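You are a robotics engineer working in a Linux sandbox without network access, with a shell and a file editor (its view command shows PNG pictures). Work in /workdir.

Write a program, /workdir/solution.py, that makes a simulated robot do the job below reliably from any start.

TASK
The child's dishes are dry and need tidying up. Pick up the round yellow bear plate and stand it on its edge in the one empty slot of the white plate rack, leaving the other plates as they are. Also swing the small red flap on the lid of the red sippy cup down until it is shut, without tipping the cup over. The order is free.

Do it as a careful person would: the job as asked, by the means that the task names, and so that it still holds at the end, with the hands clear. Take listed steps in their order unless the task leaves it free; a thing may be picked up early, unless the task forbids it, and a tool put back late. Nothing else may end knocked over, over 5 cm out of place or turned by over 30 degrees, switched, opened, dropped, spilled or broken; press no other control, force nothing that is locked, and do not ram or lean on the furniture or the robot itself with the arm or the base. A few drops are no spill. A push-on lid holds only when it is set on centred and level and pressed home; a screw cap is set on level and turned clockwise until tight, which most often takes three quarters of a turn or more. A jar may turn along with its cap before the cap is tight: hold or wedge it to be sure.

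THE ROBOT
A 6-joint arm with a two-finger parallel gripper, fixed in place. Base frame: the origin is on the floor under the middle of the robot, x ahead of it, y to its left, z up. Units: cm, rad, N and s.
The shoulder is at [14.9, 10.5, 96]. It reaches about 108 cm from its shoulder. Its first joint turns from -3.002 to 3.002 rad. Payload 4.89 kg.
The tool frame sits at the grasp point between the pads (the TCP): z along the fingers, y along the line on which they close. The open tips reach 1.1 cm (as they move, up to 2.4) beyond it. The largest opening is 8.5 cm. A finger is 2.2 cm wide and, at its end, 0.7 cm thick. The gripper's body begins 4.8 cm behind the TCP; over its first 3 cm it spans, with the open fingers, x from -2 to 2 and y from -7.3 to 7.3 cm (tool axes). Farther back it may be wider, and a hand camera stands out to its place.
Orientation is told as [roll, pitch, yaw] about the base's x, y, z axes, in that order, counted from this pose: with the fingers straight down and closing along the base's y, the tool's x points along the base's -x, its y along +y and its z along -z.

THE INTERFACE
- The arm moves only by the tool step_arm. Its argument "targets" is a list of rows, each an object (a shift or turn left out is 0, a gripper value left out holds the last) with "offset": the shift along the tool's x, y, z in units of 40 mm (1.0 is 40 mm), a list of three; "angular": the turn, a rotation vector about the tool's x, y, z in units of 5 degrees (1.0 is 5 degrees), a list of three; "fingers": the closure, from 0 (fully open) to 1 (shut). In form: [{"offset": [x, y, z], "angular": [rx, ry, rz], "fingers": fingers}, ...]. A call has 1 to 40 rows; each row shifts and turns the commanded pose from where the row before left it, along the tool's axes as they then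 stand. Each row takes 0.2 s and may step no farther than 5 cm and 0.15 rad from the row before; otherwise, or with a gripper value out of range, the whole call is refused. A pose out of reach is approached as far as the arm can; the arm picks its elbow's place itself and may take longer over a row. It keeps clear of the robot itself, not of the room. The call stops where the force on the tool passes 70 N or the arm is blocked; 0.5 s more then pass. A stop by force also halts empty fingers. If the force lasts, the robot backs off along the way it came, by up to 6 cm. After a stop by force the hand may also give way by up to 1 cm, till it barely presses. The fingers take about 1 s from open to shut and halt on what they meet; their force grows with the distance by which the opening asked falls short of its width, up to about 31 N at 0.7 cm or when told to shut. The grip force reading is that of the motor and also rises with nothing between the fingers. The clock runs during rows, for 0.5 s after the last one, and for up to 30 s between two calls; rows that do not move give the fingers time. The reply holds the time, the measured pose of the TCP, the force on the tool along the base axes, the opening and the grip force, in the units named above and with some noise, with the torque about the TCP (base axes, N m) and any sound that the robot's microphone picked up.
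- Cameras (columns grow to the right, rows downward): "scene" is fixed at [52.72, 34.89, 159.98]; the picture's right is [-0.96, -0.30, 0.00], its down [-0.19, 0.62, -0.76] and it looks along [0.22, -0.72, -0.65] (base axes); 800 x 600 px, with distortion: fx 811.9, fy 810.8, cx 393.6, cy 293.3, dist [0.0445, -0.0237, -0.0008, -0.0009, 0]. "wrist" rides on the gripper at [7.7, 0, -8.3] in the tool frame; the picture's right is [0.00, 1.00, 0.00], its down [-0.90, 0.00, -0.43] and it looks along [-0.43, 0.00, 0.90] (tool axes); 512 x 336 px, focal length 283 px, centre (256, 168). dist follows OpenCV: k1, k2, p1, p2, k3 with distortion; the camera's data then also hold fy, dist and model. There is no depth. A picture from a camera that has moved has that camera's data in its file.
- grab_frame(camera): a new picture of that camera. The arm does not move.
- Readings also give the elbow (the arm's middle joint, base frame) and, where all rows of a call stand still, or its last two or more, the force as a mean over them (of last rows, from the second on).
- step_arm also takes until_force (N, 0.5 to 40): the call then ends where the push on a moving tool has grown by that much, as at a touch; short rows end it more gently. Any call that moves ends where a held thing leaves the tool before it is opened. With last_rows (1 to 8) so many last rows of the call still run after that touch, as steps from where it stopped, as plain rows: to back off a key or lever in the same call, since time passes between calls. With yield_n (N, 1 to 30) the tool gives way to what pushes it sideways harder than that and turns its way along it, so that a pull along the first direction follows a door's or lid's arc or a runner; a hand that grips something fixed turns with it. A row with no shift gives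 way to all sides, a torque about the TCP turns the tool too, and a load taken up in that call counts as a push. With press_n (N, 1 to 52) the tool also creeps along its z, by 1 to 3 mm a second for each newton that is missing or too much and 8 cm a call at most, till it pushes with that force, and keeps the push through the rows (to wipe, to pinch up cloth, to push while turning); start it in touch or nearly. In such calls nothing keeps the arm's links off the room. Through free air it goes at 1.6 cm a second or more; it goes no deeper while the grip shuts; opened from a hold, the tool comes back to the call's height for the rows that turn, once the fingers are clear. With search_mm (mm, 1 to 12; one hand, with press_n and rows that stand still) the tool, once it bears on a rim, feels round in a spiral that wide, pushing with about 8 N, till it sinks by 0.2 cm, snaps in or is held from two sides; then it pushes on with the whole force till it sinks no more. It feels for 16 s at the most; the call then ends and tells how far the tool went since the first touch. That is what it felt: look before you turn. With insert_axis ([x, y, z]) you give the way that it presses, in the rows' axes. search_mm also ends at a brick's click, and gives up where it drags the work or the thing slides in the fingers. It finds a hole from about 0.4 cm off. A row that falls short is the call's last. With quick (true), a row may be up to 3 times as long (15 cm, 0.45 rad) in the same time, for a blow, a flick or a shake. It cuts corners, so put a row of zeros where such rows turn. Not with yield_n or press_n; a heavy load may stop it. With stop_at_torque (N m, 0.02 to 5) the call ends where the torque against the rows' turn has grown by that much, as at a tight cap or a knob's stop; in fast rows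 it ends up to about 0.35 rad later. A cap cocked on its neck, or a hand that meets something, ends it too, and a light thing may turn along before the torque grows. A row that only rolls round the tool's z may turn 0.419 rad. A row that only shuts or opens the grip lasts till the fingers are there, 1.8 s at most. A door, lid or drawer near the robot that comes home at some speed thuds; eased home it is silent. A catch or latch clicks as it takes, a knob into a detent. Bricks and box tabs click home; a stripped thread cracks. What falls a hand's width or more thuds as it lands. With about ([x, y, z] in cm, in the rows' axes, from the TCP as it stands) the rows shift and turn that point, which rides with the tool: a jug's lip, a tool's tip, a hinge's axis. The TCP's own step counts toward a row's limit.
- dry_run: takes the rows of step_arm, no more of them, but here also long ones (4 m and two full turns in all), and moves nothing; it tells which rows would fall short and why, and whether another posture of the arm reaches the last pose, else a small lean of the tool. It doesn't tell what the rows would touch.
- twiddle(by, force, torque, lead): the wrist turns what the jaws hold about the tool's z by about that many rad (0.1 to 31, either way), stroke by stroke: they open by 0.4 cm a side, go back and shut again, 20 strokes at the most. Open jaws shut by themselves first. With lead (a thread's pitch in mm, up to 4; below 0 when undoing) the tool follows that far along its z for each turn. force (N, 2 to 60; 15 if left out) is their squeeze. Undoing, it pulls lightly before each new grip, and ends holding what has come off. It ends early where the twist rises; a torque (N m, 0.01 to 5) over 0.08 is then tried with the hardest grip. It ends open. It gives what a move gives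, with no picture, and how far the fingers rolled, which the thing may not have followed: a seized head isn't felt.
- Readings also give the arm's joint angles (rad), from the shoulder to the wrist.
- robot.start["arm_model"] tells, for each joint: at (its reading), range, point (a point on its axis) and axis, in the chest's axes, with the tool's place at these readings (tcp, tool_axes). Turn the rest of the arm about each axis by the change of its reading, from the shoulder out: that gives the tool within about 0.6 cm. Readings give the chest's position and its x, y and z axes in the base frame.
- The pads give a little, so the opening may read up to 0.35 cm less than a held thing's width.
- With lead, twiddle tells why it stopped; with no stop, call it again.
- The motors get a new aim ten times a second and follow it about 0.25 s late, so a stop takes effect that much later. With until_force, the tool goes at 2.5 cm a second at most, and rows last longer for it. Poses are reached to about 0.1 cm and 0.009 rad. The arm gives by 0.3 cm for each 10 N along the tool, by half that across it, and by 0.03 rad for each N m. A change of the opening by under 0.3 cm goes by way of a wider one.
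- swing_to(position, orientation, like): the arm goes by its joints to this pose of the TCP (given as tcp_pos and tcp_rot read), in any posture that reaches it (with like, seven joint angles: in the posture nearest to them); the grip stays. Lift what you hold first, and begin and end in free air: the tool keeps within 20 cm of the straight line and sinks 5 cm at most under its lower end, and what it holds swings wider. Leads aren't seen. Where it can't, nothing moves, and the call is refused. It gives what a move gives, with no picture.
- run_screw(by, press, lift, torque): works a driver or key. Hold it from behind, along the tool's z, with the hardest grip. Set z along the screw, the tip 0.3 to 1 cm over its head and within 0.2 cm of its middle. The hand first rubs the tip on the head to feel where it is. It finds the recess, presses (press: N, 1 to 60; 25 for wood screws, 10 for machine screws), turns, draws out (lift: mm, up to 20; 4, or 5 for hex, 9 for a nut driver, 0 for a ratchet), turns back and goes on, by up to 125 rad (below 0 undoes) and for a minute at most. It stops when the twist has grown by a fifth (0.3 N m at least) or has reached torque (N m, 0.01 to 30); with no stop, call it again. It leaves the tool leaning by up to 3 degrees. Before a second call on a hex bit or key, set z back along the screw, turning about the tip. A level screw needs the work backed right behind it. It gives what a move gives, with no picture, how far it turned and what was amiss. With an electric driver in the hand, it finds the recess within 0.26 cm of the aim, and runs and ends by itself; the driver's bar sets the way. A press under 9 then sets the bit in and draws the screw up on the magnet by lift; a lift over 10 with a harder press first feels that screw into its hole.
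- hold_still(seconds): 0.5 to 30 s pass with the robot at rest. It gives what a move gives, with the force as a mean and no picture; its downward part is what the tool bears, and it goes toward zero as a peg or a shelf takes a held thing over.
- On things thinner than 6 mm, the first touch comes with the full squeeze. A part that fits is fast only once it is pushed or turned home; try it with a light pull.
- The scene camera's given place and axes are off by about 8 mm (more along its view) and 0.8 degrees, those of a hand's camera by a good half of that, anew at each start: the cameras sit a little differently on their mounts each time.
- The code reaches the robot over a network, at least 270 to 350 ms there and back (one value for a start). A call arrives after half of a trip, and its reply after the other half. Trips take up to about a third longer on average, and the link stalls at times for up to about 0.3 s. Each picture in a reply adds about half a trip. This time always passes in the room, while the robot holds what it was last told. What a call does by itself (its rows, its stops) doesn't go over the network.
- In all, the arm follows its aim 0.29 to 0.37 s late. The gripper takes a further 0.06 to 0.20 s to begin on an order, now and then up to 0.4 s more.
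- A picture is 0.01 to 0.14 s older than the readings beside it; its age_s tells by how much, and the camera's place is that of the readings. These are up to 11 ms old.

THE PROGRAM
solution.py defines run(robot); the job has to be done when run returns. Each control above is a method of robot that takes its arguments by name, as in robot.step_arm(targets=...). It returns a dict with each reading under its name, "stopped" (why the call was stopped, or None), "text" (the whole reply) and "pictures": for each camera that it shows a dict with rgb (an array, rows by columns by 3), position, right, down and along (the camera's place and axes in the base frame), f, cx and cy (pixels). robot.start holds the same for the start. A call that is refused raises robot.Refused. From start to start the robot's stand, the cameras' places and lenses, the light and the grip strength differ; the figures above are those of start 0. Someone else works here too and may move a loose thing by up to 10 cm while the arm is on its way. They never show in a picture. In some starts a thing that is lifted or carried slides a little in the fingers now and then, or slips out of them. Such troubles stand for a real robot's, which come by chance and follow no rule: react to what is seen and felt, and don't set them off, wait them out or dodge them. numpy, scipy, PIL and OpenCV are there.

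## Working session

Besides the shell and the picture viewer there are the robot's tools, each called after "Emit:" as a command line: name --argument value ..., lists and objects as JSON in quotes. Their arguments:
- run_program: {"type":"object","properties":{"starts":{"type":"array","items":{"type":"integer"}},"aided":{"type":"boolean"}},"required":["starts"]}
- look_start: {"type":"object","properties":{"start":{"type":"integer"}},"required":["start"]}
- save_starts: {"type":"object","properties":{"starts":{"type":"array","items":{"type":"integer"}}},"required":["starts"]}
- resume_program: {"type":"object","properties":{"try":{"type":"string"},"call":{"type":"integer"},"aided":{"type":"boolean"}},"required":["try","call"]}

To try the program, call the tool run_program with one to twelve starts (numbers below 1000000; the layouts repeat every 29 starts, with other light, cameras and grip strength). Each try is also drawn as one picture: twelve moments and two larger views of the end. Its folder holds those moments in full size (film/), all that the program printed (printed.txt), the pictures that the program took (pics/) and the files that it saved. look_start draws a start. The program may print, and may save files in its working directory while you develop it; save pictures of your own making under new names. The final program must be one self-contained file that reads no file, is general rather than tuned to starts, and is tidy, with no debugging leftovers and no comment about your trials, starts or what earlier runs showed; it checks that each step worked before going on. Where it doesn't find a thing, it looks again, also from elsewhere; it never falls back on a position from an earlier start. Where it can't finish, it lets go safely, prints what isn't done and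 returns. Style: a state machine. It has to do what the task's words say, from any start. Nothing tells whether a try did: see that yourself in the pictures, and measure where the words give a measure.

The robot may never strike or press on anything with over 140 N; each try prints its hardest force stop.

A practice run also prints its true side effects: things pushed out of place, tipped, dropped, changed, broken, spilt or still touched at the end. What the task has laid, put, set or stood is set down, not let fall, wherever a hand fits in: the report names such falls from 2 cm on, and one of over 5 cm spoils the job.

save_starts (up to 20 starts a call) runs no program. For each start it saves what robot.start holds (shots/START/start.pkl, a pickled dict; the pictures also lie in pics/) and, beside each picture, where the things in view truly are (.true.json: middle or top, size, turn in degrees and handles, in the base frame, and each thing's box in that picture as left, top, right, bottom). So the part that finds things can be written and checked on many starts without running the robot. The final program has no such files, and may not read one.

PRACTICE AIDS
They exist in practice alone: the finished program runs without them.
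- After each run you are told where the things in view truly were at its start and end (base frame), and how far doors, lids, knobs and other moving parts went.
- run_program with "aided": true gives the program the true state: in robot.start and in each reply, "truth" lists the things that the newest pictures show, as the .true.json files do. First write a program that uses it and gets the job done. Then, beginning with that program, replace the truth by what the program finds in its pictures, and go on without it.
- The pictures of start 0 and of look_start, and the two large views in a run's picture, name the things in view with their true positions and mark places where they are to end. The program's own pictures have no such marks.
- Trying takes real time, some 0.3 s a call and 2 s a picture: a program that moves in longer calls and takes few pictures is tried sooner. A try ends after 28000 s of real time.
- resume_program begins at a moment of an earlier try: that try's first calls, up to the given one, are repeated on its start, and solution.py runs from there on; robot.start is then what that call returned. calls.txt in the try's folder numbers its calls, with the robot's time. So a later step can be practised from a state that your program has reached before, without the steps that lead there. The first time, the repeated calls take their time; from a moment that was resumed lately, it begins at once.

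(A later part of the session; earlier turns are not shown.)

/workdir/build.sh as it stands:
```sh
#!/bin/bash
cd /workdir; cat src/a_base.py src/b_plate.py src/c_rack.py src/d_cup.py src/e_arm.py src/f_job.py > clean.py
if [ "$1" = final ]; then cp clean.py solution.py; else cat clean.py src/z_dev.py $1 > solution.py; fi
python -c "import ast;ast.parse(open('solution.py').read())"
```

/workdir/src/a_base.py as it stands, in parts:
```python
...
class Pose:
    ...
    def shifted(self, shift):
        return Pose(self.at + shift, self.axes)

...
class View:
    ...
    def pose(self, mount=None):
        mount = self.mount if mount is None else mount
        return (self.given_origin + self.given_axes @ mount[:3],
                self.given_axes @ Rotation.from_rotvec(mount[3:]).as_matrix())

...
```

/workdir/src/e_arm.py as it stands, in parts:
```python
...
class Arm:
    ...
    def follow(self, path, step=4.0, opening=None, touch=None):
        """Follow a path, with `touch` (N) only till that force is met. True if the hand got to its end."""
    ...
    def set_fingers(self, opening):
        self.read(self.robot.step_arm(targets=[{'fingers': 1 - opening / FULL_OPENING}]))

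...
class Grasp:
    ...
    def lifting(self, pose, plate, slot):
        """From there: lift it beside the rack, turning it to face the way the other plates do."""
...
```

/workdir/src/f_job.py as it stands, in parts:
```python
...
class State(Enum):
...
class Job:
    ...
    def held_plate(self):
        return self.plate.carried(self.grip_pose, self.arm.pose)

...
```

Emit:
run_program --starts '[52,53,54,55,56,57,58,59,60,61]' --aided true

```text
start 52: the program ran to its end; ended at 127 s after 59 calls; force stops 0; side effects: none; picture: runs/022_start52/film.png
truly, at the start (base frame, cm): yellow bear plate middle [94.0, -11.0, 89.9], turned -90.0 degrees; front plate rack slot top [79.7, -30.9, 89.7], turned -90.0 degrees; sippy cup flap middle [81.6, 2.4, 100.1], turned to 110.0 degrees (shut 0.0, open 120.0); sippy cup lid middle [81.8, 2.4, 95.1], turned -86.0 degrees; brown eared plate middle [84.3, -31.1, 99.0], turned -90.0 degrees; red sippy cup middle [81.8, 2.4, 93.2], turned -86.0 degrees
truly, at the end (base frame, cm): yellow bear plate middle [80.2, -30.9, 98.9], turned 90.0 degrees; front plate rack slot top [79.7, -30.9, 89.7], turned -90.0 degrees; sippy cup flap middle [80.2, 2.2, 99.3], turned to -0.0 degrees (shut 0.0, open 120.0); sippy cup lid middle [81.8, 2.4, 95.1], turned -86.0 degrees; red sippy cup middle [81.8, 2.4, 93.2], turned -86.0 degrees; tap spout middle [98.5, 19.1, 116.5], turned to 0.0 degrees (shut -35.0, open 75.0); drying rack rod middle [87.3, 6.4, 88.4], turned to 0.0 degrees (shut -60.0, open 75.0); drying rack rod middle [87.3, 4.6, 88.4], turned to -0.0 degrees (shut -60.0, open 75.0); drying rack rod middle [87.3, 8.3, 88.4], turned to -0.0 degrees (shut -60.0, open 75.0); drying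 rack rod middle [87.3, 2.7, 88.4], turned to 0.0 degrees (shut -60.0, open 75.0); drying rack rod middle [87.3, 10.1, 88.4], turned to 0.0 degrees (shut -60.0, open 75.0); drying rack rod middle [87.3, 0.8, 88.4], turned to -0.0 degrees (shut -60.0, open 75.0); drying rack rod middle [87.3, -1.0, 88.4], turned to 0.0 degrees (shut -60.0, open 75.0); drying rack rod middle [87.3, -2.9, 88.4], turned to 0.0 degrees (shut -60.0, open 75.0); drying rack rod middle [87.3, -4.7, 88.4], turned to -0.0 degrees (shut -60.0, open 75.0); roll-up drying rack middle [87.3, -6.6, 88.4], turned -90.0 degrees
truly, parts that move: sippy cup flap turns from 0 (shut) to 120 (open) degrees: 110 at the start, -0 to 110 on the way, -0 at the end; drying rack rod turns from -60 (shut) to 75 (open) degrees: 0 at the start, 0 to 0 on the way, 0 at the end; drying rack rod turns from -60 (shut) to 75 (open) degrees: -0 at the start, -0 to -0 on the way, -0 at the end; drying rack rod turns from -60 (shut) to 75 (open) degrees: -0 at the start, -0 to -0 on the way, -0 at the end; drying rack rod turns from -60 (shut) to 75 (open) degrees: 0 at the start, 0 to 0 on the way, 0 at the end; drying rack rod turns from -60 (shut) to 75 (open) degrees: 0 at the start, 0 to 0 on the way, 0 at the end; drying rack rod turns from -60 (shut) to 75 (open) degrees: 0 at the start, 0 to 0 on the way, -0 at the end; drying rack rod turns from -60 (shut) to 75 (open) degrees: -0 at the start, -0 to -0 on the way, -0 at the end
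Done: the yellow plate stands in the rack and the sippy cup's flap is shut.

start 53: the program ran to its end; ended at 133 s after 59 calls; force stops 0; side effects: none; picture: runs/022_start53/film.png
truly, at the start (base frame, cm): 
truly, at the end (base frame, cm): yellow bear plate middle [70.1, -30.9, 98.8], turned 91.0 degrees; front plate rack slot top [69.7, -30.9, 89.7], turned -90.0 degrees; sippy cup flap middle [70.2, 2.2, 99.3], turned to -0.0 degrees (shut 0.0, open 120.0); sippy cup lid middle [71.8, 2.4, 95.1], turned -86.0 degrees; red sippy cup middle [71.8, 2.4, 93.2], turned -86.0 degrees; tap spout middle [88.5, 19.1, 116.5], turned to 0.0 degrees (shut -35.0, open 75.0); drying rack rod middle [77.3, 4.6, 88.4], turned to -0.0 degrees (shut -60.0, open 75.0); drying rack rod middle [77.3, 6.4, 88.4], turned to 0.0 degrees (shut -60.0, open 75.0); drying rack rod middle [77.3, 2.7, 88.4], turned to 0.0 degrees (shut -60.0, open 75.0); drying rack rod middle [77.3, 8.3, 88.4], turned to -0.0 degrees (shut -60.0, open 75.0); drying rack rod middle [77.3, 0.8, 88.4], turned to 0.0 degrees (shut -60.0, open 75.0); drying rack rod middle [77.3, 10.1, 88.4], turned to 0.0 degrees (shut -60.0, open 75.0); drying rack rod middle [77.3, -1.0, 88.4], turned to -0.0 degrees (shut -60.0, open 75.0); drying rack rod middle [77.3, -2.9, 88.4], turned to 0.0 degrees (shut -60.0, open 75.0); drying rack rod middle [77.3, -4.7, 88.4], turned to -0.0 degrees (shut -60.0, open 75.0); roll-up drying rack middle [77.3, -6.6, 88.4], turned -90.0 degrees
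truly, parts that move: sippy cup flap turns from 0 (shut) to 120 (open) degrees: 110 at the start, -0 to 110 on the way, -0 at the end; drying rack rod turns from -60 (shut) to 75 (open) degrees: 0 at the start, 0 to 0.1 on the way, 0 at the end; drying rack rod turns from -60 (shut) to 75 (open) degrees: -0 at the start, -0 to -0 on the way, -0 at the end; drying rack rod turns from -60 (shut) to 75 (open) degrees: -0 at the start, -0 to -0 on the way, -0 at the end; drying rack rod turns from -60 (shut) to 75 (open) degrees: 0 at the start, 0 to 0 on the way, 0 at the end; drying rack rod turns from -60 (shut) to 75 (open) degrees: 0 at the start, 0 to 0 on the way, 0 at the end; drying rack rod turns from -60 (shut) to 75 (open) degrees: 0 at the start, 0 to 0 on the way, -0 at the end; drying rack rod turns from -60 (shut) to 75 (open) degrees: -0 at the start, -0 to -0 on the way, -0 at the end
Done: the yellow plate stands in the rack and the sippy cup's flap is shut.

start 54: the program ran to its end; ended at 127 s after 59 calls; force stops 0; side effects: none; picture: runs/022_start54/film.png
truly, at the start (base frame, cm): yellow bear plate middle [94.0, -11.0, 89.9], turned -90.0 degrees; front plate rack slot top [79.7, -30.9, 89.7], turned -90.0 degrees; sippy cup flap middle [81.6, 2.4, 100.1], turned to 110.0 degrees (shut 0.0, open 120.0)
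truly, at the end (base frame, cm): yellow bear plate middle [80.2, -30.9, 98.8], turned 91.0 degrees; front plate rack slot top [79.7, -30.9, 89.7], turned -90.0 degrees; sippy cup flap middle [80.2, 2.2, 99.3], turned to -0.0 degrees (shut 0.0, open 120.0); sippy cup lid middle [81.8, 2.4, 95.1], turned -86.0 degrees; red sippy cup middle [81.8, 2.4, 93.2], turned -86.0 degrees; tap spout middle [98.5, 19.1, 116.5], turned to 0.0 degrees (shut -35.0, open 75.0); drying rack rod middle [87.3, 6.4, 88.4], turned to 0.0 degrees (shut -60.0, open 75.0); drying rack rod middle [87.3, 4.6, 88.4], turned to -0.0 degrees (shut -60.0, open 75.0); drying rack rod middle [87.3, 8.3, 88.4], turned to 0.0 degrees (shut -60.0, open 75.0); drying rack rod middle [87.3, 2.7, 88.4], turned to 0.0 degrees (shut -60.0, open 75.0); drying rack rod middle [87.3, 10.1, 88.4], turned to -0.0 degrees (shut -60.0, open 75.0); drying rack rod middle [87.3, 0.8, 88.4], turned to -0.0 degrees (shut -60.0, open 75.0); drying rack rod middle [87.3, -1.0, 88.4], turned to 0.0 degrees (shut -60.0, open 75.0); drying rack rod middle [87.3, -2.9, 88.4], turned to -0.0 degrees (shut -60.0, open 75.0); drying rack rod middle [87.3, -4.7, 88.4], turned to 0.0 degrees (shut -60.0, open 75.0); roll-up drying rack middle [87.3, -6.6, 88.4], turned -90.0 degrees
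truly, parts that move: sippy cup flap turns from 0 (shut) to 120 (open) degrees: 110 at the start, -0 to 110 on the way, -0 at the end; drying rack rod turns from -60 (shut) to 75 (open) degrees: -0 at the start, -0 to -0 on the way, -0 at the end; drying rack rod turns from -60 (shut) to 75 (open) degrees: 0 at the start, 0 to 0 on the way, 0 at the end; drying rack rod turns from -60 (shut) to 75 (open) degrees: 0 at the start, 0 to 0 on the way, 0 at the end; drying rack rod turns from -60 (shut) to 75 (open) degrees: -0 at the start, -0 to -0 on the way, -0 at the end; drying rack rod turns from -60 (shut) to 75 (open) degrees: 0 at the start, 0 to 0 on the way, -0 at the end; drying rack rod turns from -60 (shut) to 75 (open) degrees: 0 at the start, 0 to 0 on the way, 0 at the end; drying rack rod turns from -60 (shut) to 75 (open) degrees: -0 at the start, -0 to -0 on the way, 0 at the end
Done: the yellow plate stands in the rack and the sippy cup's flap is shut.

start 55: the program ran to its end; ended at 128 s after 59 calls; force stops 0; side effects: none; picture: runs/022_start55/film.png
truly, at the start (base frame, cm): yellow bear plate middle [84.0, -11.0, 89.9], turned -90.0 degrees; front plate rack slot top [69.7, -30.9, 89.7], turned -90.0 degrees; sippy cup flap middle [71.6, 2.4, 100.1], turned to 110.0 degrees (shut 0.0, open 120.0); brown eared plate middle [74.3, -31.1, 99.0], turned -90.0 degrees; blue rimmed plate middle [78.5, -30.9, 98.2], turned -90.0 degrees; sippy cup lid middle [71.8, 2.4, 95.1], turned -86.0 degrees; pink scalloped plate middle [82.9, -30.9, 99.0], turned -91.0 degrees; red sippy cup middle [71.8, 2.4, 93.2], turned -86.0 degrees; drying rack rod middle [77.3, -19.6, 88.4], turned to 0.0 degrees (shut -60.0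, open 75.0); drying rack rod middle [77.3, -21.4, 88.4], turned to -0.0 degrees (shut -60.0, open 75.0); drying rack rod middle [77.3, -17.7, 88.4], turned to 0.0 degrees (shut -60.0, open 75.0); drying rack rod middle [77.3, -15.9, 88.4], turned to -0.0 degrees (shut -60.0, open 75.0); drying rack rod middle [77.3, -14.0, 88.4], turned to 0.0 degrees (shut -60.0, open 75.0); drying rack rod middle [77.3, -12.1, 88.4], turned to -0.0 degrees (shut -60.0, open 75.0); lion straw topper middle [75.5, -47.9, 100.4], turned -123.0 degrees; white plate rack middle [78.5, -30.9, 95.6], turned -90.0 degrees
truly, at the end (base frame, cm): yellow bear plate middle [70.2, -30.9, 98.9], turned 90.0 degrees; front plate rack slot top [69.7, -30.9, 89.7], turned -90.0 degrees; sippy cup flap middle [70.2, 2.3, 99.3], turned to -0.0 degrees (shut 0.0, open 120.0); sippy cup lid middle [71.8, 2.4, 95.1], turned -86.0 degrees; red sippy cup middle [71.8, 2.4, 93.2], turned -86.0 degrees; tap spout middle [88.5, 19.2, 116.5], turned to 0.0 degrees (shut -35.0, open 75.0); drying rack rod middle [77.3, 6.4, 88.4], turned to 0.0 degrees (shut -60.0, open 75.0); drying rack rod middle [77.3, 4.6, 88.4], turned to -0.0 degrees (shut -60.0, open 75.0); drying rack rod middle [77.3, 8.3, 88.4], turned to -0.0 degrees (shut -60.0, open 75.0); drying rack rod middle [77.3, 2.7, 88.4], turned to 0.0 degrees (shut -60.0, open 75.0); drying rack rod middle [77.3, 10.1, 88.4], turned to -0.0 degrees (shut -60.0, open 75.0); drying rack rod middle [77.3, 0.9, 88.4], turned to -0.0 degrees (shut -60.0, open 75.0); drying rack rod middle [77.3, -1.0, 88.4], turned to -0.0 degrees (shut -60.0, open 75.0); drying rack rod middle [77.3, -2.9, 88.4], turned to 0.0 degrees (shut -60.0, open 75.0); drying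 rack rod middle [77.3, -4.7, 88.4], turned to -0.0 degrees (shut -60.0, open 75.0); roll-up drying rack middle [77.3, -6.6, 88.4], turned -90.0 degrees
truly, parts that move: sippy cup flap turns from 0 (shut) to 120 (open) degrees: 110 at the start, -0 to 110 on the way, -0 at the end; drying rack rod turns from -60 (shut) to 75 (open) degrees: 0 at the start, 0 to 0 on the way, 0 at the end; drying rack rod turns from -60 (shut) to 75 (open) degrees: -0 at the start, -0 to -0 on the way, -0 at the end; drying rack rod turns from -60 (shut) to 75 (open) degrees: 0 at the start, 0 to 0 on the way, 0 at the end; drying rack rod turns from -60 (shut) to 75 (open) degrees: -0 at the start, -0 to -0 on the way, -0 at the end; drying rack rod turns from -60 (shut) to 75 (open) degrees: 0 at the start, 0 to 0 on the way, 0 at the end; drying rack rod turns from -60 (shut) to 75 (open) degrees: -0 at the start, -0 to -0 on the way, -0 at the end; drying rack rod turns from -60 (shut) to 75 (open) degrees: 0 at the start, 0 to 0 on the way, 0 at the end
Done: the yellow plate stands in the rack and the sippy cup's flap is shut.

start 56: the program ran to its end; ended at 128 s after 59 calls; force stops 0; side effects: none; picture: runs/022_start56/film.png
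truly, at the start (base frame, cm): yellow bear plate middle [94.0, -11.0, 89.9], turned -90.0 degrees; front plate rack slot top [79.7, -30.9, 89.7], turned -90.0 degrees; sippy cup flap middle [81.6, 2.4, 100.1], turned to 110.0 degrees (shut 0.0, open 120.0)
truly, at the end (base frame, cm): yellow bear plate middle [80.1, -30.9, 98.8], turned 90.0 degrees; front plate rack slot top [79.7, -30.9, 89.7], turned -90.0 degrees; sippy cup flap middle [80.2, 2.2, 99.3], turned to -0.0 degrees (shut 0.0, open 120.0); sippy cup lid middle [81.8, 2.4, 95.1], turned -86.0 degrees; red sippy cup middle [81.8, 2.4, 93.2], turned -86.0 degrees; tap spout middle [98.5, 19.1, 116.5], turned to 0.0 degrees (shut -35.0, open 75.0); drying rack rod middle [87.3, 4.6, 88.4], turned to 0.0 degrees (shut -60.0, open 75.0); drying rack rod middle [87.3, 6.4, 88.4], turned to -0.0 degrees (shut -60.0, open 75.0); drying rack rod middle [87.3, 2.7, 88.4], turned to 0.0 degrees (shut -60.0, open 75.0); drying rack rod middle [87.3, 8.3, 88.4], turned to 0.0 degrees (shut -60.0, open 75.0); drying rack rod middle [87.3, 0.8, 88.4], turned to -0.0 degrees (shut -60.0, open 75.0); drying rack rod middle [87.3, 10.1, 88.4], turned to -0.0 degrees (shut -60.0, open 75.0); drying rack rod middle [87.3, -1.0, 88.4], turned to -0.0 degrees (shut -60.0, open 75.0); drying rack rod middle [87.3, -2.9, 88.4], turned to 0.0 degrees (shut -60.0, open 75.0); drying rack rod middle [87.3, -4.7, 88.4], turned to -0.0 degrees (shut -60.0, open 75.0); roll-up drying rack middle [87.3, -6.6, 88.4], turned -90.0 degrees
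truly, parts that move: sippy cup flap turns from 0 (shut) to 120 (open) degrees: 110 at the start, -0 to 110 on the way, -0 at the end; drying rack rod turns from -60 (shut) to 75 (open) degrees: 0 at the start, 0 to 0 on the way, 0 at the end; drying rack rod turns from -60 (shut) to 75 (open) degrees: -0 at the start, -0 to -0 on the way, -0 at the end; drying rack rod turns from -60 (shut) to 75 (open) degrees: -0 at the start, -0 to -0 on the way, 0 at the end; drying rack rod turns from -60 (shut) to 75 (open) degrees: 0 at the start, 0 to 0 on the way, -0 at the end; drying rack rod turns from -60 (shut) to 75 (open) degrees: 0 at the start, 0 to 0 on the way, -0 at the end; drying rack rod turns from -60 (shut) to 75 (open) degrees: 0 at the start, 0 to 0 on the way, -0 at the end; drying rack rod turns from -60 (shut) to 75 (open) degrees: -0 at the start, -0 to -0 on the way, 0 at the end
Done: the yellow plate stands in the rack and the sippy cup's flap is shut.

start 57: the program ran to its end; ended at 130 s after 59 calls; force stops 0; side effects: none; picture: runs/022_start57/film.png
truly, at the start (base frame, cm): yellow bear plate middle [84.0, -11.0, 89.9], turned -90.0 degrees; front plate rack slot top [69.7, -30.9, 89.7], turned -90.0 degrees; sippy cup flap middle [71.6, 2.4, 100.1], turned to 110.0 degrees (shut 0.0, open 120.0); sippy cup lid middle [71.8, 2.4, 95.1], turned -86.0 degrees; red sippy cup middle [71.8, 2.4, 93.2], turned -86.0 degrees; drying rack rod middle [77.3, -1.0, 88.4], turned to -0.0 degrees (shut -60.0, open 75.0); drying rack rod middle [77.3, 0.9, 88.4], turned to 0.0 degrees (shut -60.0, open 75.0); drying rack rod middle [77.3, -2.9, 88.4], turned to 0.0 degrees (shut -60.0, open 75.0); drying rack rod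 middle [77.3, 2.7, 88.4], turned to -0.0 degrees (shut -60.0, open 75.0); drying rack rod middle [77.3, -4.7, 88.4], turned to 0.0 degrees (shut -60.0, open 75.0); drying rack rod middle [77.3, 4.6, 88.4], turned to 0.0 degrees (shut -60.0, open 75.0); roll-up drying rack middle [77.3, -6.6, 88.4], turned -90.0 degrees; drying rack rod middle [77.3, 6.4, 88.4], turned to 0.0 degrees (shut -60.0, open 75.0); drying rack rod middle [77.3, -8.4, 88.4], turned to -0.0 degrees (shut -60.0, open 75.0); drying rack rod middle [77.3, 8.3, 88.4], turned to -0.0 degrees (shut -60.0, open 75.0); drying rack rod middle [77.3, -10.3, 88.4], turned to 0.0 degrees (shut -60.0, open 75.0)
truly, at the end (base frame, cm): yellow bear plate middle [70.1, -30.9, 98.8], turned 91.0 degrees; front plate rack slot top [69.7, -30.9, 89.7], turned -90.0 degrees; sippy cup flap middle [70.2, 2.3, 99.3], turned to -0.0 degrees (shut 0.0, open 120.0); sippy cup lid middle [71.8, 2.4, 95.1], turned -86.0 degrees; red sippy cup middle [71.8, 2.4, 93.2], turned -86.0 degrees; drying rack rod middle [77.3, 4.6, 88.4], turned to -0.0 degrees (shut -60.0, open 75.0); drying rack rod middle [77.3, 6.4, 88.4], turned to 0.0 degrees (shut -60.0, open 75.0); drying rack rod middle [77.3, 2.7, 88.4], turned to 0.0 degrees (shut -60.0, open 75.0); drying rack rod middle [77.3, 8.3, 88.4], turned to -0.0 degrees (shut -60.0, open 75.0); drying rack rod middle [77.3, 0.9, 88.4], turned to 0.0 degrees (shut -60.0, open 75.0); drying rack rod middle [77.3, 10.1, 88.4], turned to 0.0 degrees (shut -60.0, open 75.0); drying rack rod middle [77.3, -1.0, 88.4], turned to -0.0 degrees (shut -60.0, open 75.0); drying rack rod middle [77.3, -2.9, 88.4], turned to 0.0 degrees (shut -60.0, open 75.0); drying rack rod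 middle [77.3, -4.7, 88.4], turned to 0.0 degrees (shut -60.0, open 75.0); roll-up drying rack middle [77.3, -6.6, 88.4], turned -90.0 degrees; drying rack rod middle [77.3, -8.4, 88.4], turned to -0.0 degrees (shut -60.0, open 75.0)
truly, parts that move: sippy cup flap turns from 0 (shut) to 120 (open) degrees: 110 at the start, -0 to 110 on the way, -0 at the end; drying rack rod turns from -60 (shut) to 75 (open) degrees: -0 at the start, -0 to -0 on the way, -0 at the end; drying rack rod turns from -60 (shut) to 75 (open) degrees: 0 at the start, 0 to 0 on the way, 0 at the end; drying rack rod turns from -60 (shut) to 75 (open) degrees: 0 at the start, 0 to 0 on the way, 0 at the end; drying rack rod turns from -60 (shut) to 75 (open) degrees: -0 at the start, -0 to -0 on the way, 0 at the end; drying rack rod turns from -60 (shut) to 75 (open) degrees: 0 at the start, 0 to 0 on the way, 0 at the end; drying rack rod turns from -60 (shut) to 75 (open) degrees: 0 at the start, 0 to 0 on the way, -0 at the end; drying rack rod turns from -60 (shut) to 75 (open) degrees: 0 at the start, 0 to 0 on the way, 0 at the end
Done: the yellow plate stands in the rack and the sippy cup's flap is shut.

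start 58: the program ran to its end; ended at 131 s after 59 calls; force stops 0; side effects: none; picture: runs/022_start58/film.png
truly, at the start (base frame, cm): yellow bear plate middle [89.0, -16.0, 89.9], turned -90.0 degrees; front plate rack slot top [74.7, -35.9, 89.7], turned -90.0 degrees; sippy cup flap middle [76.6, -2.6, 100.1], turned to 110.0 degrees (shut 0.0, open 120.0); sippy cup lid middle [76.8, -2.6, 95.1], turned -86.0 degrees; red sippy cup middle [76.8, -2.6, 93.2], turned -86.0 degrees; tap spout middle [93.5, 14.1, 116.5], turned to 0.0 degrees (shut -35.0, open 75.0); drying rack rod middle [82.3, -4.2, 88.4], turned to 0.0 degrees (shut -60.0, open 75.0); drying rack rod middle [82.3, -2.3, 88.4], turned to -0.0 degrees (shut -60.0, open 75.0); drying rack rod middle [82.3, -6.0, 88.4], turned to -0.0 degrees (shut -60.0, open 75.0); drying rack rod middle [82.3, -0.4, 88.4], turned to 0.0 degrees (shut -60.0, open 75.0); drying rack rod middle [82.3, -7.9, 88.4], turned to 0.0 degrees (shut -60.0, open 75.0); drying rack rod middle [82.3, 1.4, 88.4], turned to 0.0 degrees (shut -60.0, open 75.0); drying rack rod middle [82.3, -9.7, 88.4], turned to 0.0 degrees (shut -60.0, open 75.0); drying rack rod middle [82.3, 3.3, 88.4], turned to -0.0 degrees (shut -60.0, open 75.0); roll-up drying rack middle [82.3, -11.6, 88.4], turned -90.0 degrees
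truly, at the end (base frame, cm): yellow bear plate middle [75.1, -35.9, 98.8], turned 90.0 degrees; front plate rack slot top [74.7, -35.9, 89.7], turned -90.0 degrees; sippy cup flap middle [75.2, -2.8, 99.3], turned to -0.0 degrees (shut 0.0, open 120.0); sippy cup lid middle [76.8, -2.6, 95.1], turned -86.0 degrees; red sippy cup middle [76.8, -2.6, 93.2], turned -86.0 degrees; tap spout middle [93.5, 14.1, 116.5], turned to 0.0 degrees (shut -35.0, open 75.0); drying rack rod middle [82.3, -0.4, 88.4], turned to -0.0 degrees (shut -60.0, open 75.0); drying rack rod middle [82.3, 1.4, 88.4], turned to 0.0 degrees (shut -60.0, open 75.0); drying rack rod middle [82.3, -2.3, 88.4], turned to 0.0 degrees (shut -60.0, open 75.0); drying rack rod middle [82.3, 3.3, 88.4], turned to -0.0 degrees (shut -60.0, open 75.0); drying rack rod middle [82.3, -4.2, 88.4], turned to 0.0 degrees (shut -60.0, open 75.0); drying rack rod middle [82.3, 5.1, 88.4], turned to 0.0 degrees (shut -60.0, open 75.0); drying rack rod middle [82.3, -6.0, 88.4], turned to -0.0 degrees (shut -60.0, open 75.0); drying rack rod middle [82.3, -7.9, 88.4], turned to 0.0 degrees (shut -60.0, open 75.0); drying rack rod middle [82.3, -9.7, 88.4], turned to -0.0 degrees (shut -60.0, open 75.0); roll-up drying rack middle [82.3, -11.6, 88.4], turned -90.0 degrees
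truly, parts that move: sippy cup flap turns from 0 (shut) to 120 (open) degrees: 110 at the start, -0 to 110 on the way, -0 at the end; tap spout turns from -35 (shut) to 75 (open) degrees: 0 at the start, 0 to 0 on the way, 0 at the end; drying rack rod turns from -60 (shut) to 75 (open) degrees: 0 at the start, 0 to 0 on the way, 0 at the end; drying rack rod turns from -60 (shut) to 75 (open) degrees: -0 at the start, -0 to -0 on the way, 0 at the end; drying rack rod turns from -60 (shut) to 75 (open) degrees: -0 at the start, -0 to -0 on the way, -0 at the end; drying rack rod turns from -60 (shut) to 75 (open) degrees: 0 at the start, 0 to 0 on the way, -0 at the end; drying rack rod turns from -60 (shut) to 75 (open) degrees: 0 at the start, 0 to 0 on the way, 0 at the end; drying rack rod turns from -60 (shut) to 75 (open) degrees: 0 at the start, 0 to 0 on the way, 0 at the end
Done: the yellow plate stands in the rack and the sippy cup's flap is shut.

start 59: the program ran to its end; ended at 126 s after 59 calls; force stops 0; side effects: none; picture: runs/022_start59/film.png
truly, at the start (base frame, cm): yellow bear plate middle [94.0, -11.0, 89.9], turned -90.0 degrees; front plate rack slot top [79.7, -30.9, 89.7], turned -90.0 degrees; sippy cup flap middle [81.6, 2.4, 100.1], turned to 110.0 degrees (shut 0.0, open 120.0)
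truly, at the end (base frame, cm): yellow bear plate middle [80.3, -30.9, 98.9], turned 90.0 degrees; front plate rack slot top [79.7, -30.9, 89.7], turned -90.0 degrees; sippy cup flap middle [80.2, 2.2, 99.3], turned to -0.0 degrees (shut 0.0, open 120.0); sippy cup lid middle [81.8, 2.4, 95.1], turned -86.0 degrees; red sippy cup middle [81.8, 2.4, 93.2], turned -86.0 degrees; tap spout middle [98.5, 19.1, 116.5], turned to 0.0 degrees (shut -35.0, open 75.0); drying rack rod middle [87.3, 6.4, 88.4], turned to 0.0 degrees (shut -60.0, open 75.0); drying rack rod middle [87.3, 4.6, 88.4], turned to -0.0 degrees (shut -60.0, open 75.0); drying rack rod middle [87.3, 8.3, 88.4], turned to 0.0 degrees (shut -60.0, open 75.0); drying rack rod middle [87.3, 2.7, 88.4], turned to 0.0 degrees (shut -60.0, open 75.0); drying rack rod middle [87.3, 10.1, 88.4], turned to -0.0 degrees (shut -60.0, open 75.0); drying rack rod middle [87.3, 0.8, 88.4], turned to -0.0 degrees (shut -60.0, open 75.0); drying rack rod middle [87.3, -1.0, 88.4], turned to 0.0 degrees (shut -60.0, open 75.0); drying rack rod middle [87.3, -2.9, 88.4], turned to -0.0 degrees (shut -60.0, open 75.0); drying rack rod middle [87.3, -4.7, 88.4], turned to 0.0 degrees (shut -60.0, open 75.0); roll-up drying rack middle [87.3, -6.6, 88.4], turned -90.0 degrees
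truly, parts that move: sippy cup flap turns from 0 (shut) to 120 (open) degrees: 110 at the start, -0 to 110 on the way, -0 at the end; middle clip jaw turns from 0 (shut) to 28 (open) degrees: -0 at the start, -0 to -0 on the way, -0 at the end; drying rack rod turns from -60 (shut) to 75 (open) degrees: 0 at the start, 0 to 0.1 on the way, 0.1 at the end; drying rack rod turns from -60 (shut) to 75 (open) degrees: -0 at the start, -0.1 to -0 on the way, -0.1 at the end; drying rack rod turns from -60 (shut) to 75 (open) degrees: -0 at the start, -0 to -0 on the way, -0 at the end; drying rack rod turns from -60 (shut) to 75 (open) degrees: 0 at the start, 0 to 0.1 on the way, 0 at the end; drying rack rod turns from -60 (shut) to 75 (open) degrees: 0 at the start, 0 to 0 on the way, 0 at the end; drying rack rod turns from -60 (shut) to 75 (open) degrees: 0 at the start, 0 to 0 on the way, -0 at the end
Done: the yellow plate stands in the rack and the sippy cup's flap is shut.

start 60: the program ran to its end; ended at 130 s after 59 calls; force stops 0; side effects: none; picture: runs/022_start60/film.png
truly, at the start (base frame, cm): yellow bear plate middle [84.0, -11.0, 89.9], turned -90.0 degrees; front plate rack slot top [69.7, -30.9, 89.7], turned -90.0 degrees; sippy cup flap middle [71.6, 2.4, 100.1], turned to 110.0 degrees (shut 0.0, open 120.0)
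truly, at the end (base frame, cm): yellow bear plate middle [70.2, -30.9, 98.8], turned 90.0 degrees; front plate rack slot top [69.7, -30.9, 89.7], turned -90.0 degrees; sippy cup flap middle [70.2, 2.3, 99.3], turned to -0.0 degrees (shut 0.0, open 120.0); sippy cup lid middle [71.8, 2.4, 95.1], turned -86.0 degrees; red sippy cup middle [71.8, 2.4, 93.2], turned -86.0 degrees; tap spout middle [88.5, 19.2, 116.5], turned to 0.0 degrees (shut -35.0, open 75.0); drying rack rod middle [77.3, 6.4, 88.4], turned to 0.0 degrees (shut -60.0, open 75.0); drying rack rod middle [77.3, 4.6, 88.4], turned to 0.0 degrees (shut -60.0, open 75.0); drying rack rod middle [77.3, 8.3, 88.4], turned to -0.0 degrees (shut -60.0, open 75.0); drying rack rod middle [77.3, 2.7, 88.4], turned to 0.0 degrees (shut -60.0, open 75.0); drying rack rod middle [77.3, 10.1, 88.4], turned to 0.0 degrees (shut -60.0, open 75.0); drying rack rod middle [77.3, 0.9, 88.4], turned to -0.0 degrees (shut -60.0, open 75.0); drying rack rod middle [77.3, -1.0, 88.4], turned to -0.0 degrees (shut -60.0, open 75.0); drying rack rod middle [77.3, -2.9, 88.4], turned to 0.0 degrees (shut -60.0, open 75.0); drying rack rod middle [77.3, -4.7, 88.4], turned to 0.0 degrees (shut -60.0, open 75.0); roll-up drying rack middle [77.3, -6.6, 88.4], turned -90.0 degrees
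truly, parts that move: sippy cup flap turns from 0 (shut) to 120 (open) degrees: 110 at the start, -0 to 110 on the way, -0 at the end; drying rack rod turns from -60 (shut) to 75 (open) degrees: -0 at the start, -0 to -0 on the way, -0 at the end; drying rack rod turns from -60 (shut) to 75 (open) degrees: 0 at the start, 0 to 0 on the way, 0 at the end; drying rack rod turns from -60 (shut) to 75 (open) degrees: 0 at the start, 0 to 0 on the way, 0 at the end; drying rack rod turns from -60 (shut) to 75 (open) degrees: -0 at the start, -0 to -0 on the way, -0 at the end; drying rack rod turns from -60 (shut) to 75 (open) degrees: 0 at the start, 0 to 0 on the way, -0 at the end; drying rack rod turns from -60 (shut) to 75 (open) degrees: 0 at the start, 0 to 0 on the way, 0 at the end; drying rack rod turns from -60 (shut) to 75 (open) degrees: -0 at the start, -0 to -0 on the way, 0 at the end
Done: the yellow plate stands in the rack and the sippy cup's flap is shut.

start 61: the program ran to its end; ended at 126 s after 59 calls; force stops 0; side effects: none; picture: runs/022_start61/film.png
truly, at the start (base frame, cm): yellow bear plate middle [89.0, -16.0, 89.9], turned -90.0 degrees; front plate rack slot top [74.7, -35.9, 89.7], turned -90.0 degrees; sippy cup flap middle [76.6, -2.6, 100.1], turned to 110.0 degrees (shut 0.0, open 120.0); sippy cup lid middle [76.8, -2.6, 95.1], turned -86.0 degrees; red sippy cup middle [76.8, -2.6, 93.2], turned -86.0 degrees; brown eared plate middle [79.3, -36.1, 99.0], turned -90.0 degrees; drying rack rod middle [82.3, -13.4, 88.4], turned to -0.0 degrees (shut -60.0, open 75.0); drying rack rod middle [82.3, -15.3, 88.4], turned to 0.0 degrees (shut -60.0, open 75.0); roll-up drying rack middle [82.3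, -11.6, 88.4], turned -90.0 degrees; drying rack rod middle [82.3, -17.2, 88.4], turned to -0.0 degrees (shut -60.0, open 75.0); drying rack rod middle [82.3, -9.7, 88.4], turned to 0.0 degrees (shut -60.0, open 75.0); drying rack rod middle [82.3, -19.0, 88.4], turned to 0.0 degrees (shut -60.0, open 75.0); drying rack rod middle [82.3, -7.9, 88.4], turned to 0.0 degrees (shut -60.0, open 75.0); drying rack rod middle [82.3, -20.9, 88.4], turned to -0.0 degrees (shut -60.0, open 75.0); drying rack rod middle [82.3, -6.0, 88.4], turned to -0.0 degrees (shut -60.0, open 75.0); drying rack rod middle [82.3, -22.7, 88.4], turned to 0.0 degrees (shut -60.0, open 75.0)
truly, at the end (base frame, cm): yellow bear plate middle [75.2, -35.9, 98.8], turned 90.0 degrees; front plate rack slot top [74.7, -35.9, 89.7], turned -90.0 degrees; sippy cup flap middle [75.2, -2.8, 99.3], turned to -0.0 degrees (shut 0.0, open 120.0); sippy cup lid middle [76.8, -2.6, 95.1], turned -86.0 degrees; red sippy cup middle [76.8, -2.6, 93.2], turned -86.0 degrees; drying rack rod middle [82.3, -0.4, 88.4], turned to -0.0 degrees (shut -60.0, open 75.0); drying rack rod middle [82.3, 1.4, 88.4], turned to 0.0 degrees (shut -60.0, open 75.0); drying rack rod middle [82.3, -2.3, 88.4], turned to 0.0 degrees (shut -60.0, open 75.0); drying rack rod middle [82.3, 3.3, 88.4], turned to -0.0 degrees (shut -60.0, open 75.0); drying rack rod middle [82.3, -4.2, 88.4], turned to -0.0 degrees (shut -60.0, open 75.0); drying rack rod middle [82.3, 5.1, 88.4], turned to -0.0 degrees (shut -60.0, open 75.0); drying rack rod middle [82.3, -6.0, 88.4], turned to -0.0 degrees (shut -60.0, open 75.0); drying rack rod middle [82.3, -7.9, 88.4], turned to 0.0 degrees (shut -60.0, open 75.0); drying rack rod middle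 [82.3, -9.7, 88.4], turned to -0.0 degrees (shut -60.0, open 75.0); roll-up drying rack middle [82.3, -11.6, 88.4], turned -90.0 degrees; drying rack rod middle [82.3, -13.4, 88.4], turned to -0.0 degrees (shut -60.0, open 75.0)
truly, parts that move: sippy cup flap turns from 0 (shut) to 120 (open) degrees: 110 at the start, -0 to 110 on the way, -0 at the end; drying rack rod turns from -60 (shut) to 75 (open) degrees: -0 at the start, -0 to -0 on the way, -0 at the end; drying rack rod turns from -60 (shut) to 75 (open) degrees: 0 at the start, 0 to 0 on the way, 0 at the end; drying rack rod turns from -60 (shut) to 75 (open) degrees: -0 at the start, -0 to -0 on the way, -0 at the end; drying rack rod turns from -60 (shut) to 75 (open) degrees: 0 at the start, 0 to 0 on the way, -0 at the end; drying rack rod turns from -60 (shut) to 75 (open) degrees: 0 at the start, 0 to 0 on the way, 0 at the end; drying rack rod turns from -60 (shut) to 75 (open) degrees: 0 at the start, 0 to 0 on the way, 0 at the end; drying rack rod turns from -60 (shut) to 75 (open) degrees: -0 at the start, -0 to -0 on the way, -0 at the end
Done: the yellow plate stands in the rack and the sippy cup's flap is shut.
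```

```bash
cd /workdir; python sm.py 022
```

```text
022_start52 ok rel [7.9, 7.8, 8.0, None] seat [108.59] Fmax 6 tilt 86 ['(-6, 1, 6)'] []
022_start53 ok rel [8.1, 7.9, 8.3, None] seat [108.68] Fmax 10 tilt 84 ['(-6, 1, 6)'] []
022_start54 ok rel [7.9, 7.8, 7.9, None] seat [108.55] Fmax 5 tilt 85 ['(-6, 1, 6)'] []
022_start55 ok rel [7.9, 7.8, 8.0, None] seat [108.62] Fmax 8 tilt 86 ['(-6, 1, 6)'] []
022_start56 ok rel [8.0, 7.8, 8.1, None] seat [108.61] Fmax 6 tilt 85 ['(6, -1, 6)'] []
022_start57 ok rel [8.0, 7.8, 8.2, None] seat [108.67] Fmax 8 tilt 85 ['(-6, 1, 6)'] []
022_start58 ok rel [8.0, 7.9, 8.1, None] seat [108.59] Fmax 5 tilt 85 ['(-6, 1, 6)'] []
022_start59 ok rel [7.8, 7.8, 7.8, None] seat [109.32] Fmax 4 tilt 87 ['(-6, 1, 6)'] []
022_start60 ok rel [8.0, 7.8, 8.5, None] seat [109.07] Fmax 5 tilt 86 ['(-6, 1, 6)'] []
022_start61 ok rel [8.0, 7.9, 8.4, None] seat [109.19] Fmax 8 tilt 86 ['(-6, 1, 6)'] []
```

View /workdir/runs/022_start61/film.png

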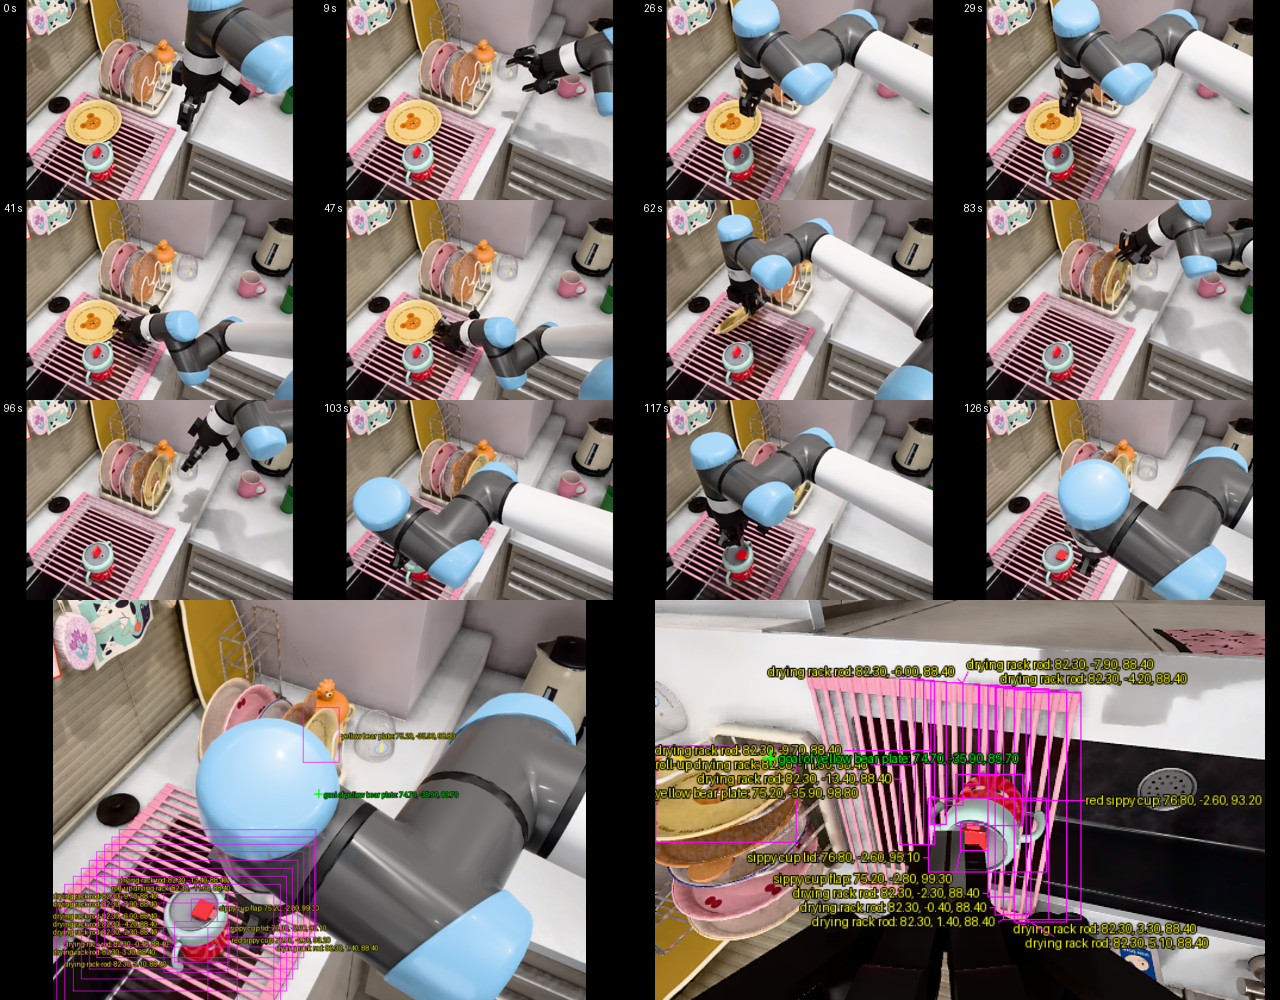

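```bash
cd /workdir; cat > x3.py <<'E'

import os
def prepare(job):
    g = globals(); f = job.robot.f
    print(os.getcwd(), job.robot.start['tcp_pos'], file=f)
    test = TESTS[os.getcwd().split('start')[-1]] if 'start' in os.getcwd() else TESTS['any']
    print('TEST', test, file=f)
    if test[0] == 'slide':
        tip = job.tip_up
        def tip_up():
            g['MAX_SLIDE'] = -1 if job.visits[State.TIP_UP] == 1 else 0.45
            return tip()
        job.tip_up = tip_up
    if test[0] == 'wire':
        orig = shows_front_wire; n = [0]
        def fake(view, slot):
            n[0] += 1
            return n[0] > 2 and orig(view, slot)
        g['shows_front_wire'] = fake
    if test[0] == 'move':
        tip = job.tip_up
        def tip_up():
            out = tip()
            if job.visits[State.TIP_UP] == 1:
                job.arm.follow([job.arm.pose.shifted(1.0 * Z), job.arm.pose.shifted(np.array([min(test[1], 0), test[2], 1.0]))], step=1.0)
                job.grasp.plate.centre[:2] += test[1:3]
                return State.PUT_BACK
            return out
        job.tip_up = tip_up
    if test[0] == 'drop':
        lift = job.lift
        def lift2():
            if job.visits[State.LIFT] > 1: return lift()
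            path = job.grasp.lifting(job.arm.pose, job.held_plate(), job.slot); job.way_back = path[::-1]
            job.arm.follow(path[:test[1]])
            job.arm.set_fingers(1.5); job.arm.set_fingers(0.0)
            return State.WITHDRAW
        job.lift = lift2
E
cat > tmp/t.py <<'E'

TESTS = {'any': ('slide',), '62': ('slide',), '63': ('wire',)}
E
cat x3.py tmp/t.py > tmp/x.py; ./build.sh tmp/x.py
```

```text
(no output)
```

Emit:
run_program --starts '[62,63]' --aided true

```text
start 62: the program ran to its end; ended at 204 s after 102 calls; force stops 0; side effects: none; picture: runs/023_start62/film.png
truly, at the start (base frame, cm): yellow bear plate middle [94.0, -11.0, 89.9], turned -90.0 degrees; front plate rack slot top [79.7, -30.9, 89.7], turned -90.0 degrees; sippy cup flap middle [81.6, 2.4, 100.1], turned to 110.0 degrees (shut 0.0, open 120.0); sippy cup lid middle [81.8, 2.4, 95.1], turned -86.0 degrees; red sippy cup middle [81.8, 2.4, 93.2], turned -86.0 degrees; drying rack rod middle [87.3, 8.3, 88.4], turned to -0.0 degrees (shut -60.0, open 75.0); drying rack rod middle [87.3, 6.4, 88.4], turned to 0.0 degrees (shut -60.0, open 75.0); drying rack rod middle [87.3, 10.1, 88.4], turned to 0.0 degrees (shut -60.0, open 75.0); drying rack rod middle [87.3, 4.6, 88.4], turned to 0.0 degrees (shut -60.0, open 75.0); drying rack rod middle [87.3, 2.7, 88.4], turned to -0.0 degrees (shut -60.0, open 75.0); drying rack rod middle [87.3, 0.8, 88.4], turned to 0.0 degrees (shut -60.0, open 75.0); drying rack rod middle [87.3, -1.0, 88.4], turned to -0.0 degrees (shut -60.0, open 75.0); drying rack rod middle [87.3, -2.9, 88.4], turned to 0.0 degrees (shut -60.0, open 75.0); drying rack rod middle [87.3, -4.7, 88.4], turned to 0.0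 degrees (shut -60.0, open 75.0); roll-up drying rack middle [87.3, -6.6, 88.4], turned -90.0 degrees
truly, at the end (base frame, cm): yellow bear plate middle [80.1, -31.0, 98.9], turned 92.0 degrees; front plate rack slot top [79.7, -30.9, 89.7], turned -90.0 degrees; sippy cup flap middle [80.0, 2.9, 99.3], turned to -0.0 degrees (shut 0.0, open 120.0); sippy cup lid middle [81.2, 1.8, 95.1], turned -132.0 degrees; red sippy cup middle [81.2, 1.8, 93.2], turned -132.0 degrees; drying rack rod middle [87.3, 4.6, 88.4], turned to 0.0 degrees (shut -60.0, open 75.0); drying rack rod middle [87.3, 6.4, 88.4], turned to -0.0 degrees (shut -60.0, open 75.0); drying rack rod middle [87.3, 2.7, 88.4], turned to -0.0 degrees (shut -60.0, open 75.0); drying rack rod middle [87.3, 8.3, 88.4], turned to 0.0 degrees (shut -60.0, open 75.0); drying rack rod middle [87.3, 0.8, 88.4], turned to 0.0 degrees (shut -60.0, open 75.0); drying rack rod middle [87.3, 10.1, 88.4], turned to -0.0 degrees (shut -60.0, open 75.0); drying rack rod middle [87.3, -1.0, 88.4], turned to -0.0 degrees (shut -60.0, open 75.0); drying rack rod middle [87.3, -2.9, 88.4], turned to 0.0 degrees (shut -60.0, open 75.0); drying rack rod middle [87.3, -4.7, 88.4], turned to -0.0 degrees (shut -60.0, open 75.0); roll-up drying rack middle [87.3, -6.6, 88.4], turned -90.0 degrees; drying rack rod middle [87.3, -8.4, 88.4], turned to 0.0 degrees (shut -60.0, open 75.0)
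truly, parts that move: sippy cup flap turns from 0 (shut) to 120 (open) degrees: 110 at the start, -0 to 110.1 on the way, -0 at the end; drying rack rod turns from -60 (shut) to 75 (open) degrees: -0 at the start, -0 to -0 on the way, 0 at the end; drying rack rod turns from -60 (shut) to 75 (open) degrees: 0 at the start, 0 to 0 on the way, -0 at the end; drying rack rod turns from -60 (shut) to 75 (open) degrees: 0 at the start, 0 to 0 on the way, -0 at the end; drying rack rod turns from -60 (shut) to 75 (open) degrees: 0 at the start, 0 to 0 on the way, 0 at the end; drying rack rod turns from -60 (shut) to 75 (open) degrees: -0 at the start, -0 to -0 on the way, -0 at the end; drying rack rod turns from -60 (shut) to 75 (open) degrees: 0 at the start, 0 to 0 on the way, 0 at the end; drying rack rod turns from -60 (shut) to 75 (open) degrees: -0 at the start, -0 to 0.1 on the way, -0 at the end
The plate has slid in the fingers and is taken anew.
Done: the yellow plate stands in the rack and the sippy cup's flap is shut.

start 63: the program ran to its end; ended at 251 s after 108 calls; force stops 0; side effects: none; picture: runs/023_start63/film.png
truly, at the start (base frame, cm): yellow bear plate middle [84.0, -11.0, 89.9], turned -90.0 degrees; front plate rack slot top [69.7, -30.9, 89.7], turned -90.0 degrees; sippy cup flap middle [71.6, 2.4, 100.1], turned to 110.0 degrees (shut 0.0, open 120.0); sippy cup lid middle [71.8, 2.4, 95.1], turned -86.0 degrees; red sippy cup middle [71.8, 2.4, 93.2], turned -86.0 degrees
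truly, at the end (base frame, cm): yellow bear plate middle [70.1, -30.9, 98.8], turned 90.0 degrees; front plate rack slot top [69.7, -30.9, 89.7], turned -90.0 degrees; sippy cup flap middle [70.2, 2.2, 99.3], turned to -0.0 degrees (shut 0.0, open 120.0); sippy cup lid middle [71.8, 2.4, 95.1], turned -86.0 degrees; red sippy cup middle [71.8, 2.4, 93.2], turned -86.0 degrees; tap spout middle [88.5, 19.1, 116.5], turned to 0.0 degrees (shut -35.0, open 75.0); drying rack rod middle [77.3, 6.4, 88.4], turned to 0.0 degrees (shut -60.0, open 75.0); drying rack rod middle [77.3, 4.6, 88.4], turned to -0.0 degrees (shut -60.0, open 75.0); drying rack rod middle [77.3, 8.3, 88.4], turned to -0.0 degrees (shut -60.0, open 75.0); drying rack rod middle [77.3, 2.7, 88.4], turned to 0.0 degrees (shut -60.0, open 75.0); drying rack rod middle [77.3, 10.1, 88.4], turned to -0.0 degrees (shut -60.0, open 75.0); drying rack rod middle [77.3, 0.8, 88.4], turned to 0.0 degrees (shut -60.0, open 75.0); drying rack rod middle [77.3, -1.0, 88.4], turned to -0.0 degrees (shut -60.0, open 75.0); drying rack rod middle [77.3, -2.9, 88.4], turned to 0.0 degrees (shut -60.0, open 75.0); drying rack rod middle [77.3, -4.7, 88.4], turned to -0.0 degrees (shut -60.0, open 75.0); roll-up drying rack middle [77.3, -6.6, 88.4], turned -90.0 degrees
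truly, parts that move: sippy cup flap turns from 0 (shut) to 120 (open) degrees: 110 at the start, -0 to 110.1 on the way, -0 at the end; drying rack rod turns from -60 (shut) to 75 (open) degrees: 0 at the start, 0 to 0 on the way, 0 at the end; drying rack rod turns from -60 (shut) to 75 (open) degrees: -0 at the start, -0 to -0 on the way, -0 at the end; drying rack rod turns from -60 (shut) to 75 (open) degrees: -0 at the start, -0 to -0 on the way, -0 at the end; drying rack rod turns from -60 (shut) to 75 (open) degrees: 0 at the start, 0 to 0 on the way, 0 at the end; drying rack rod turns from -60 (shut) to 75 (open) degrees: 0 at the start, 0 to 0 on the way, 0 at the end; drying rack rod turns from -60 (shut) to 75 (open) degrees: 0 at the start, 0 to 0 on the way, -0 at the end; drying rack rod turns from -60 (shut) to 75 (open) degrees: -0 at the start, -0 to -0 on the way, -0 at the end
The plate did not get into the slot.
The slot is not seen where it was.
Done: the yellow plate stands in the rack and the sippy cup's flap is shut.
```

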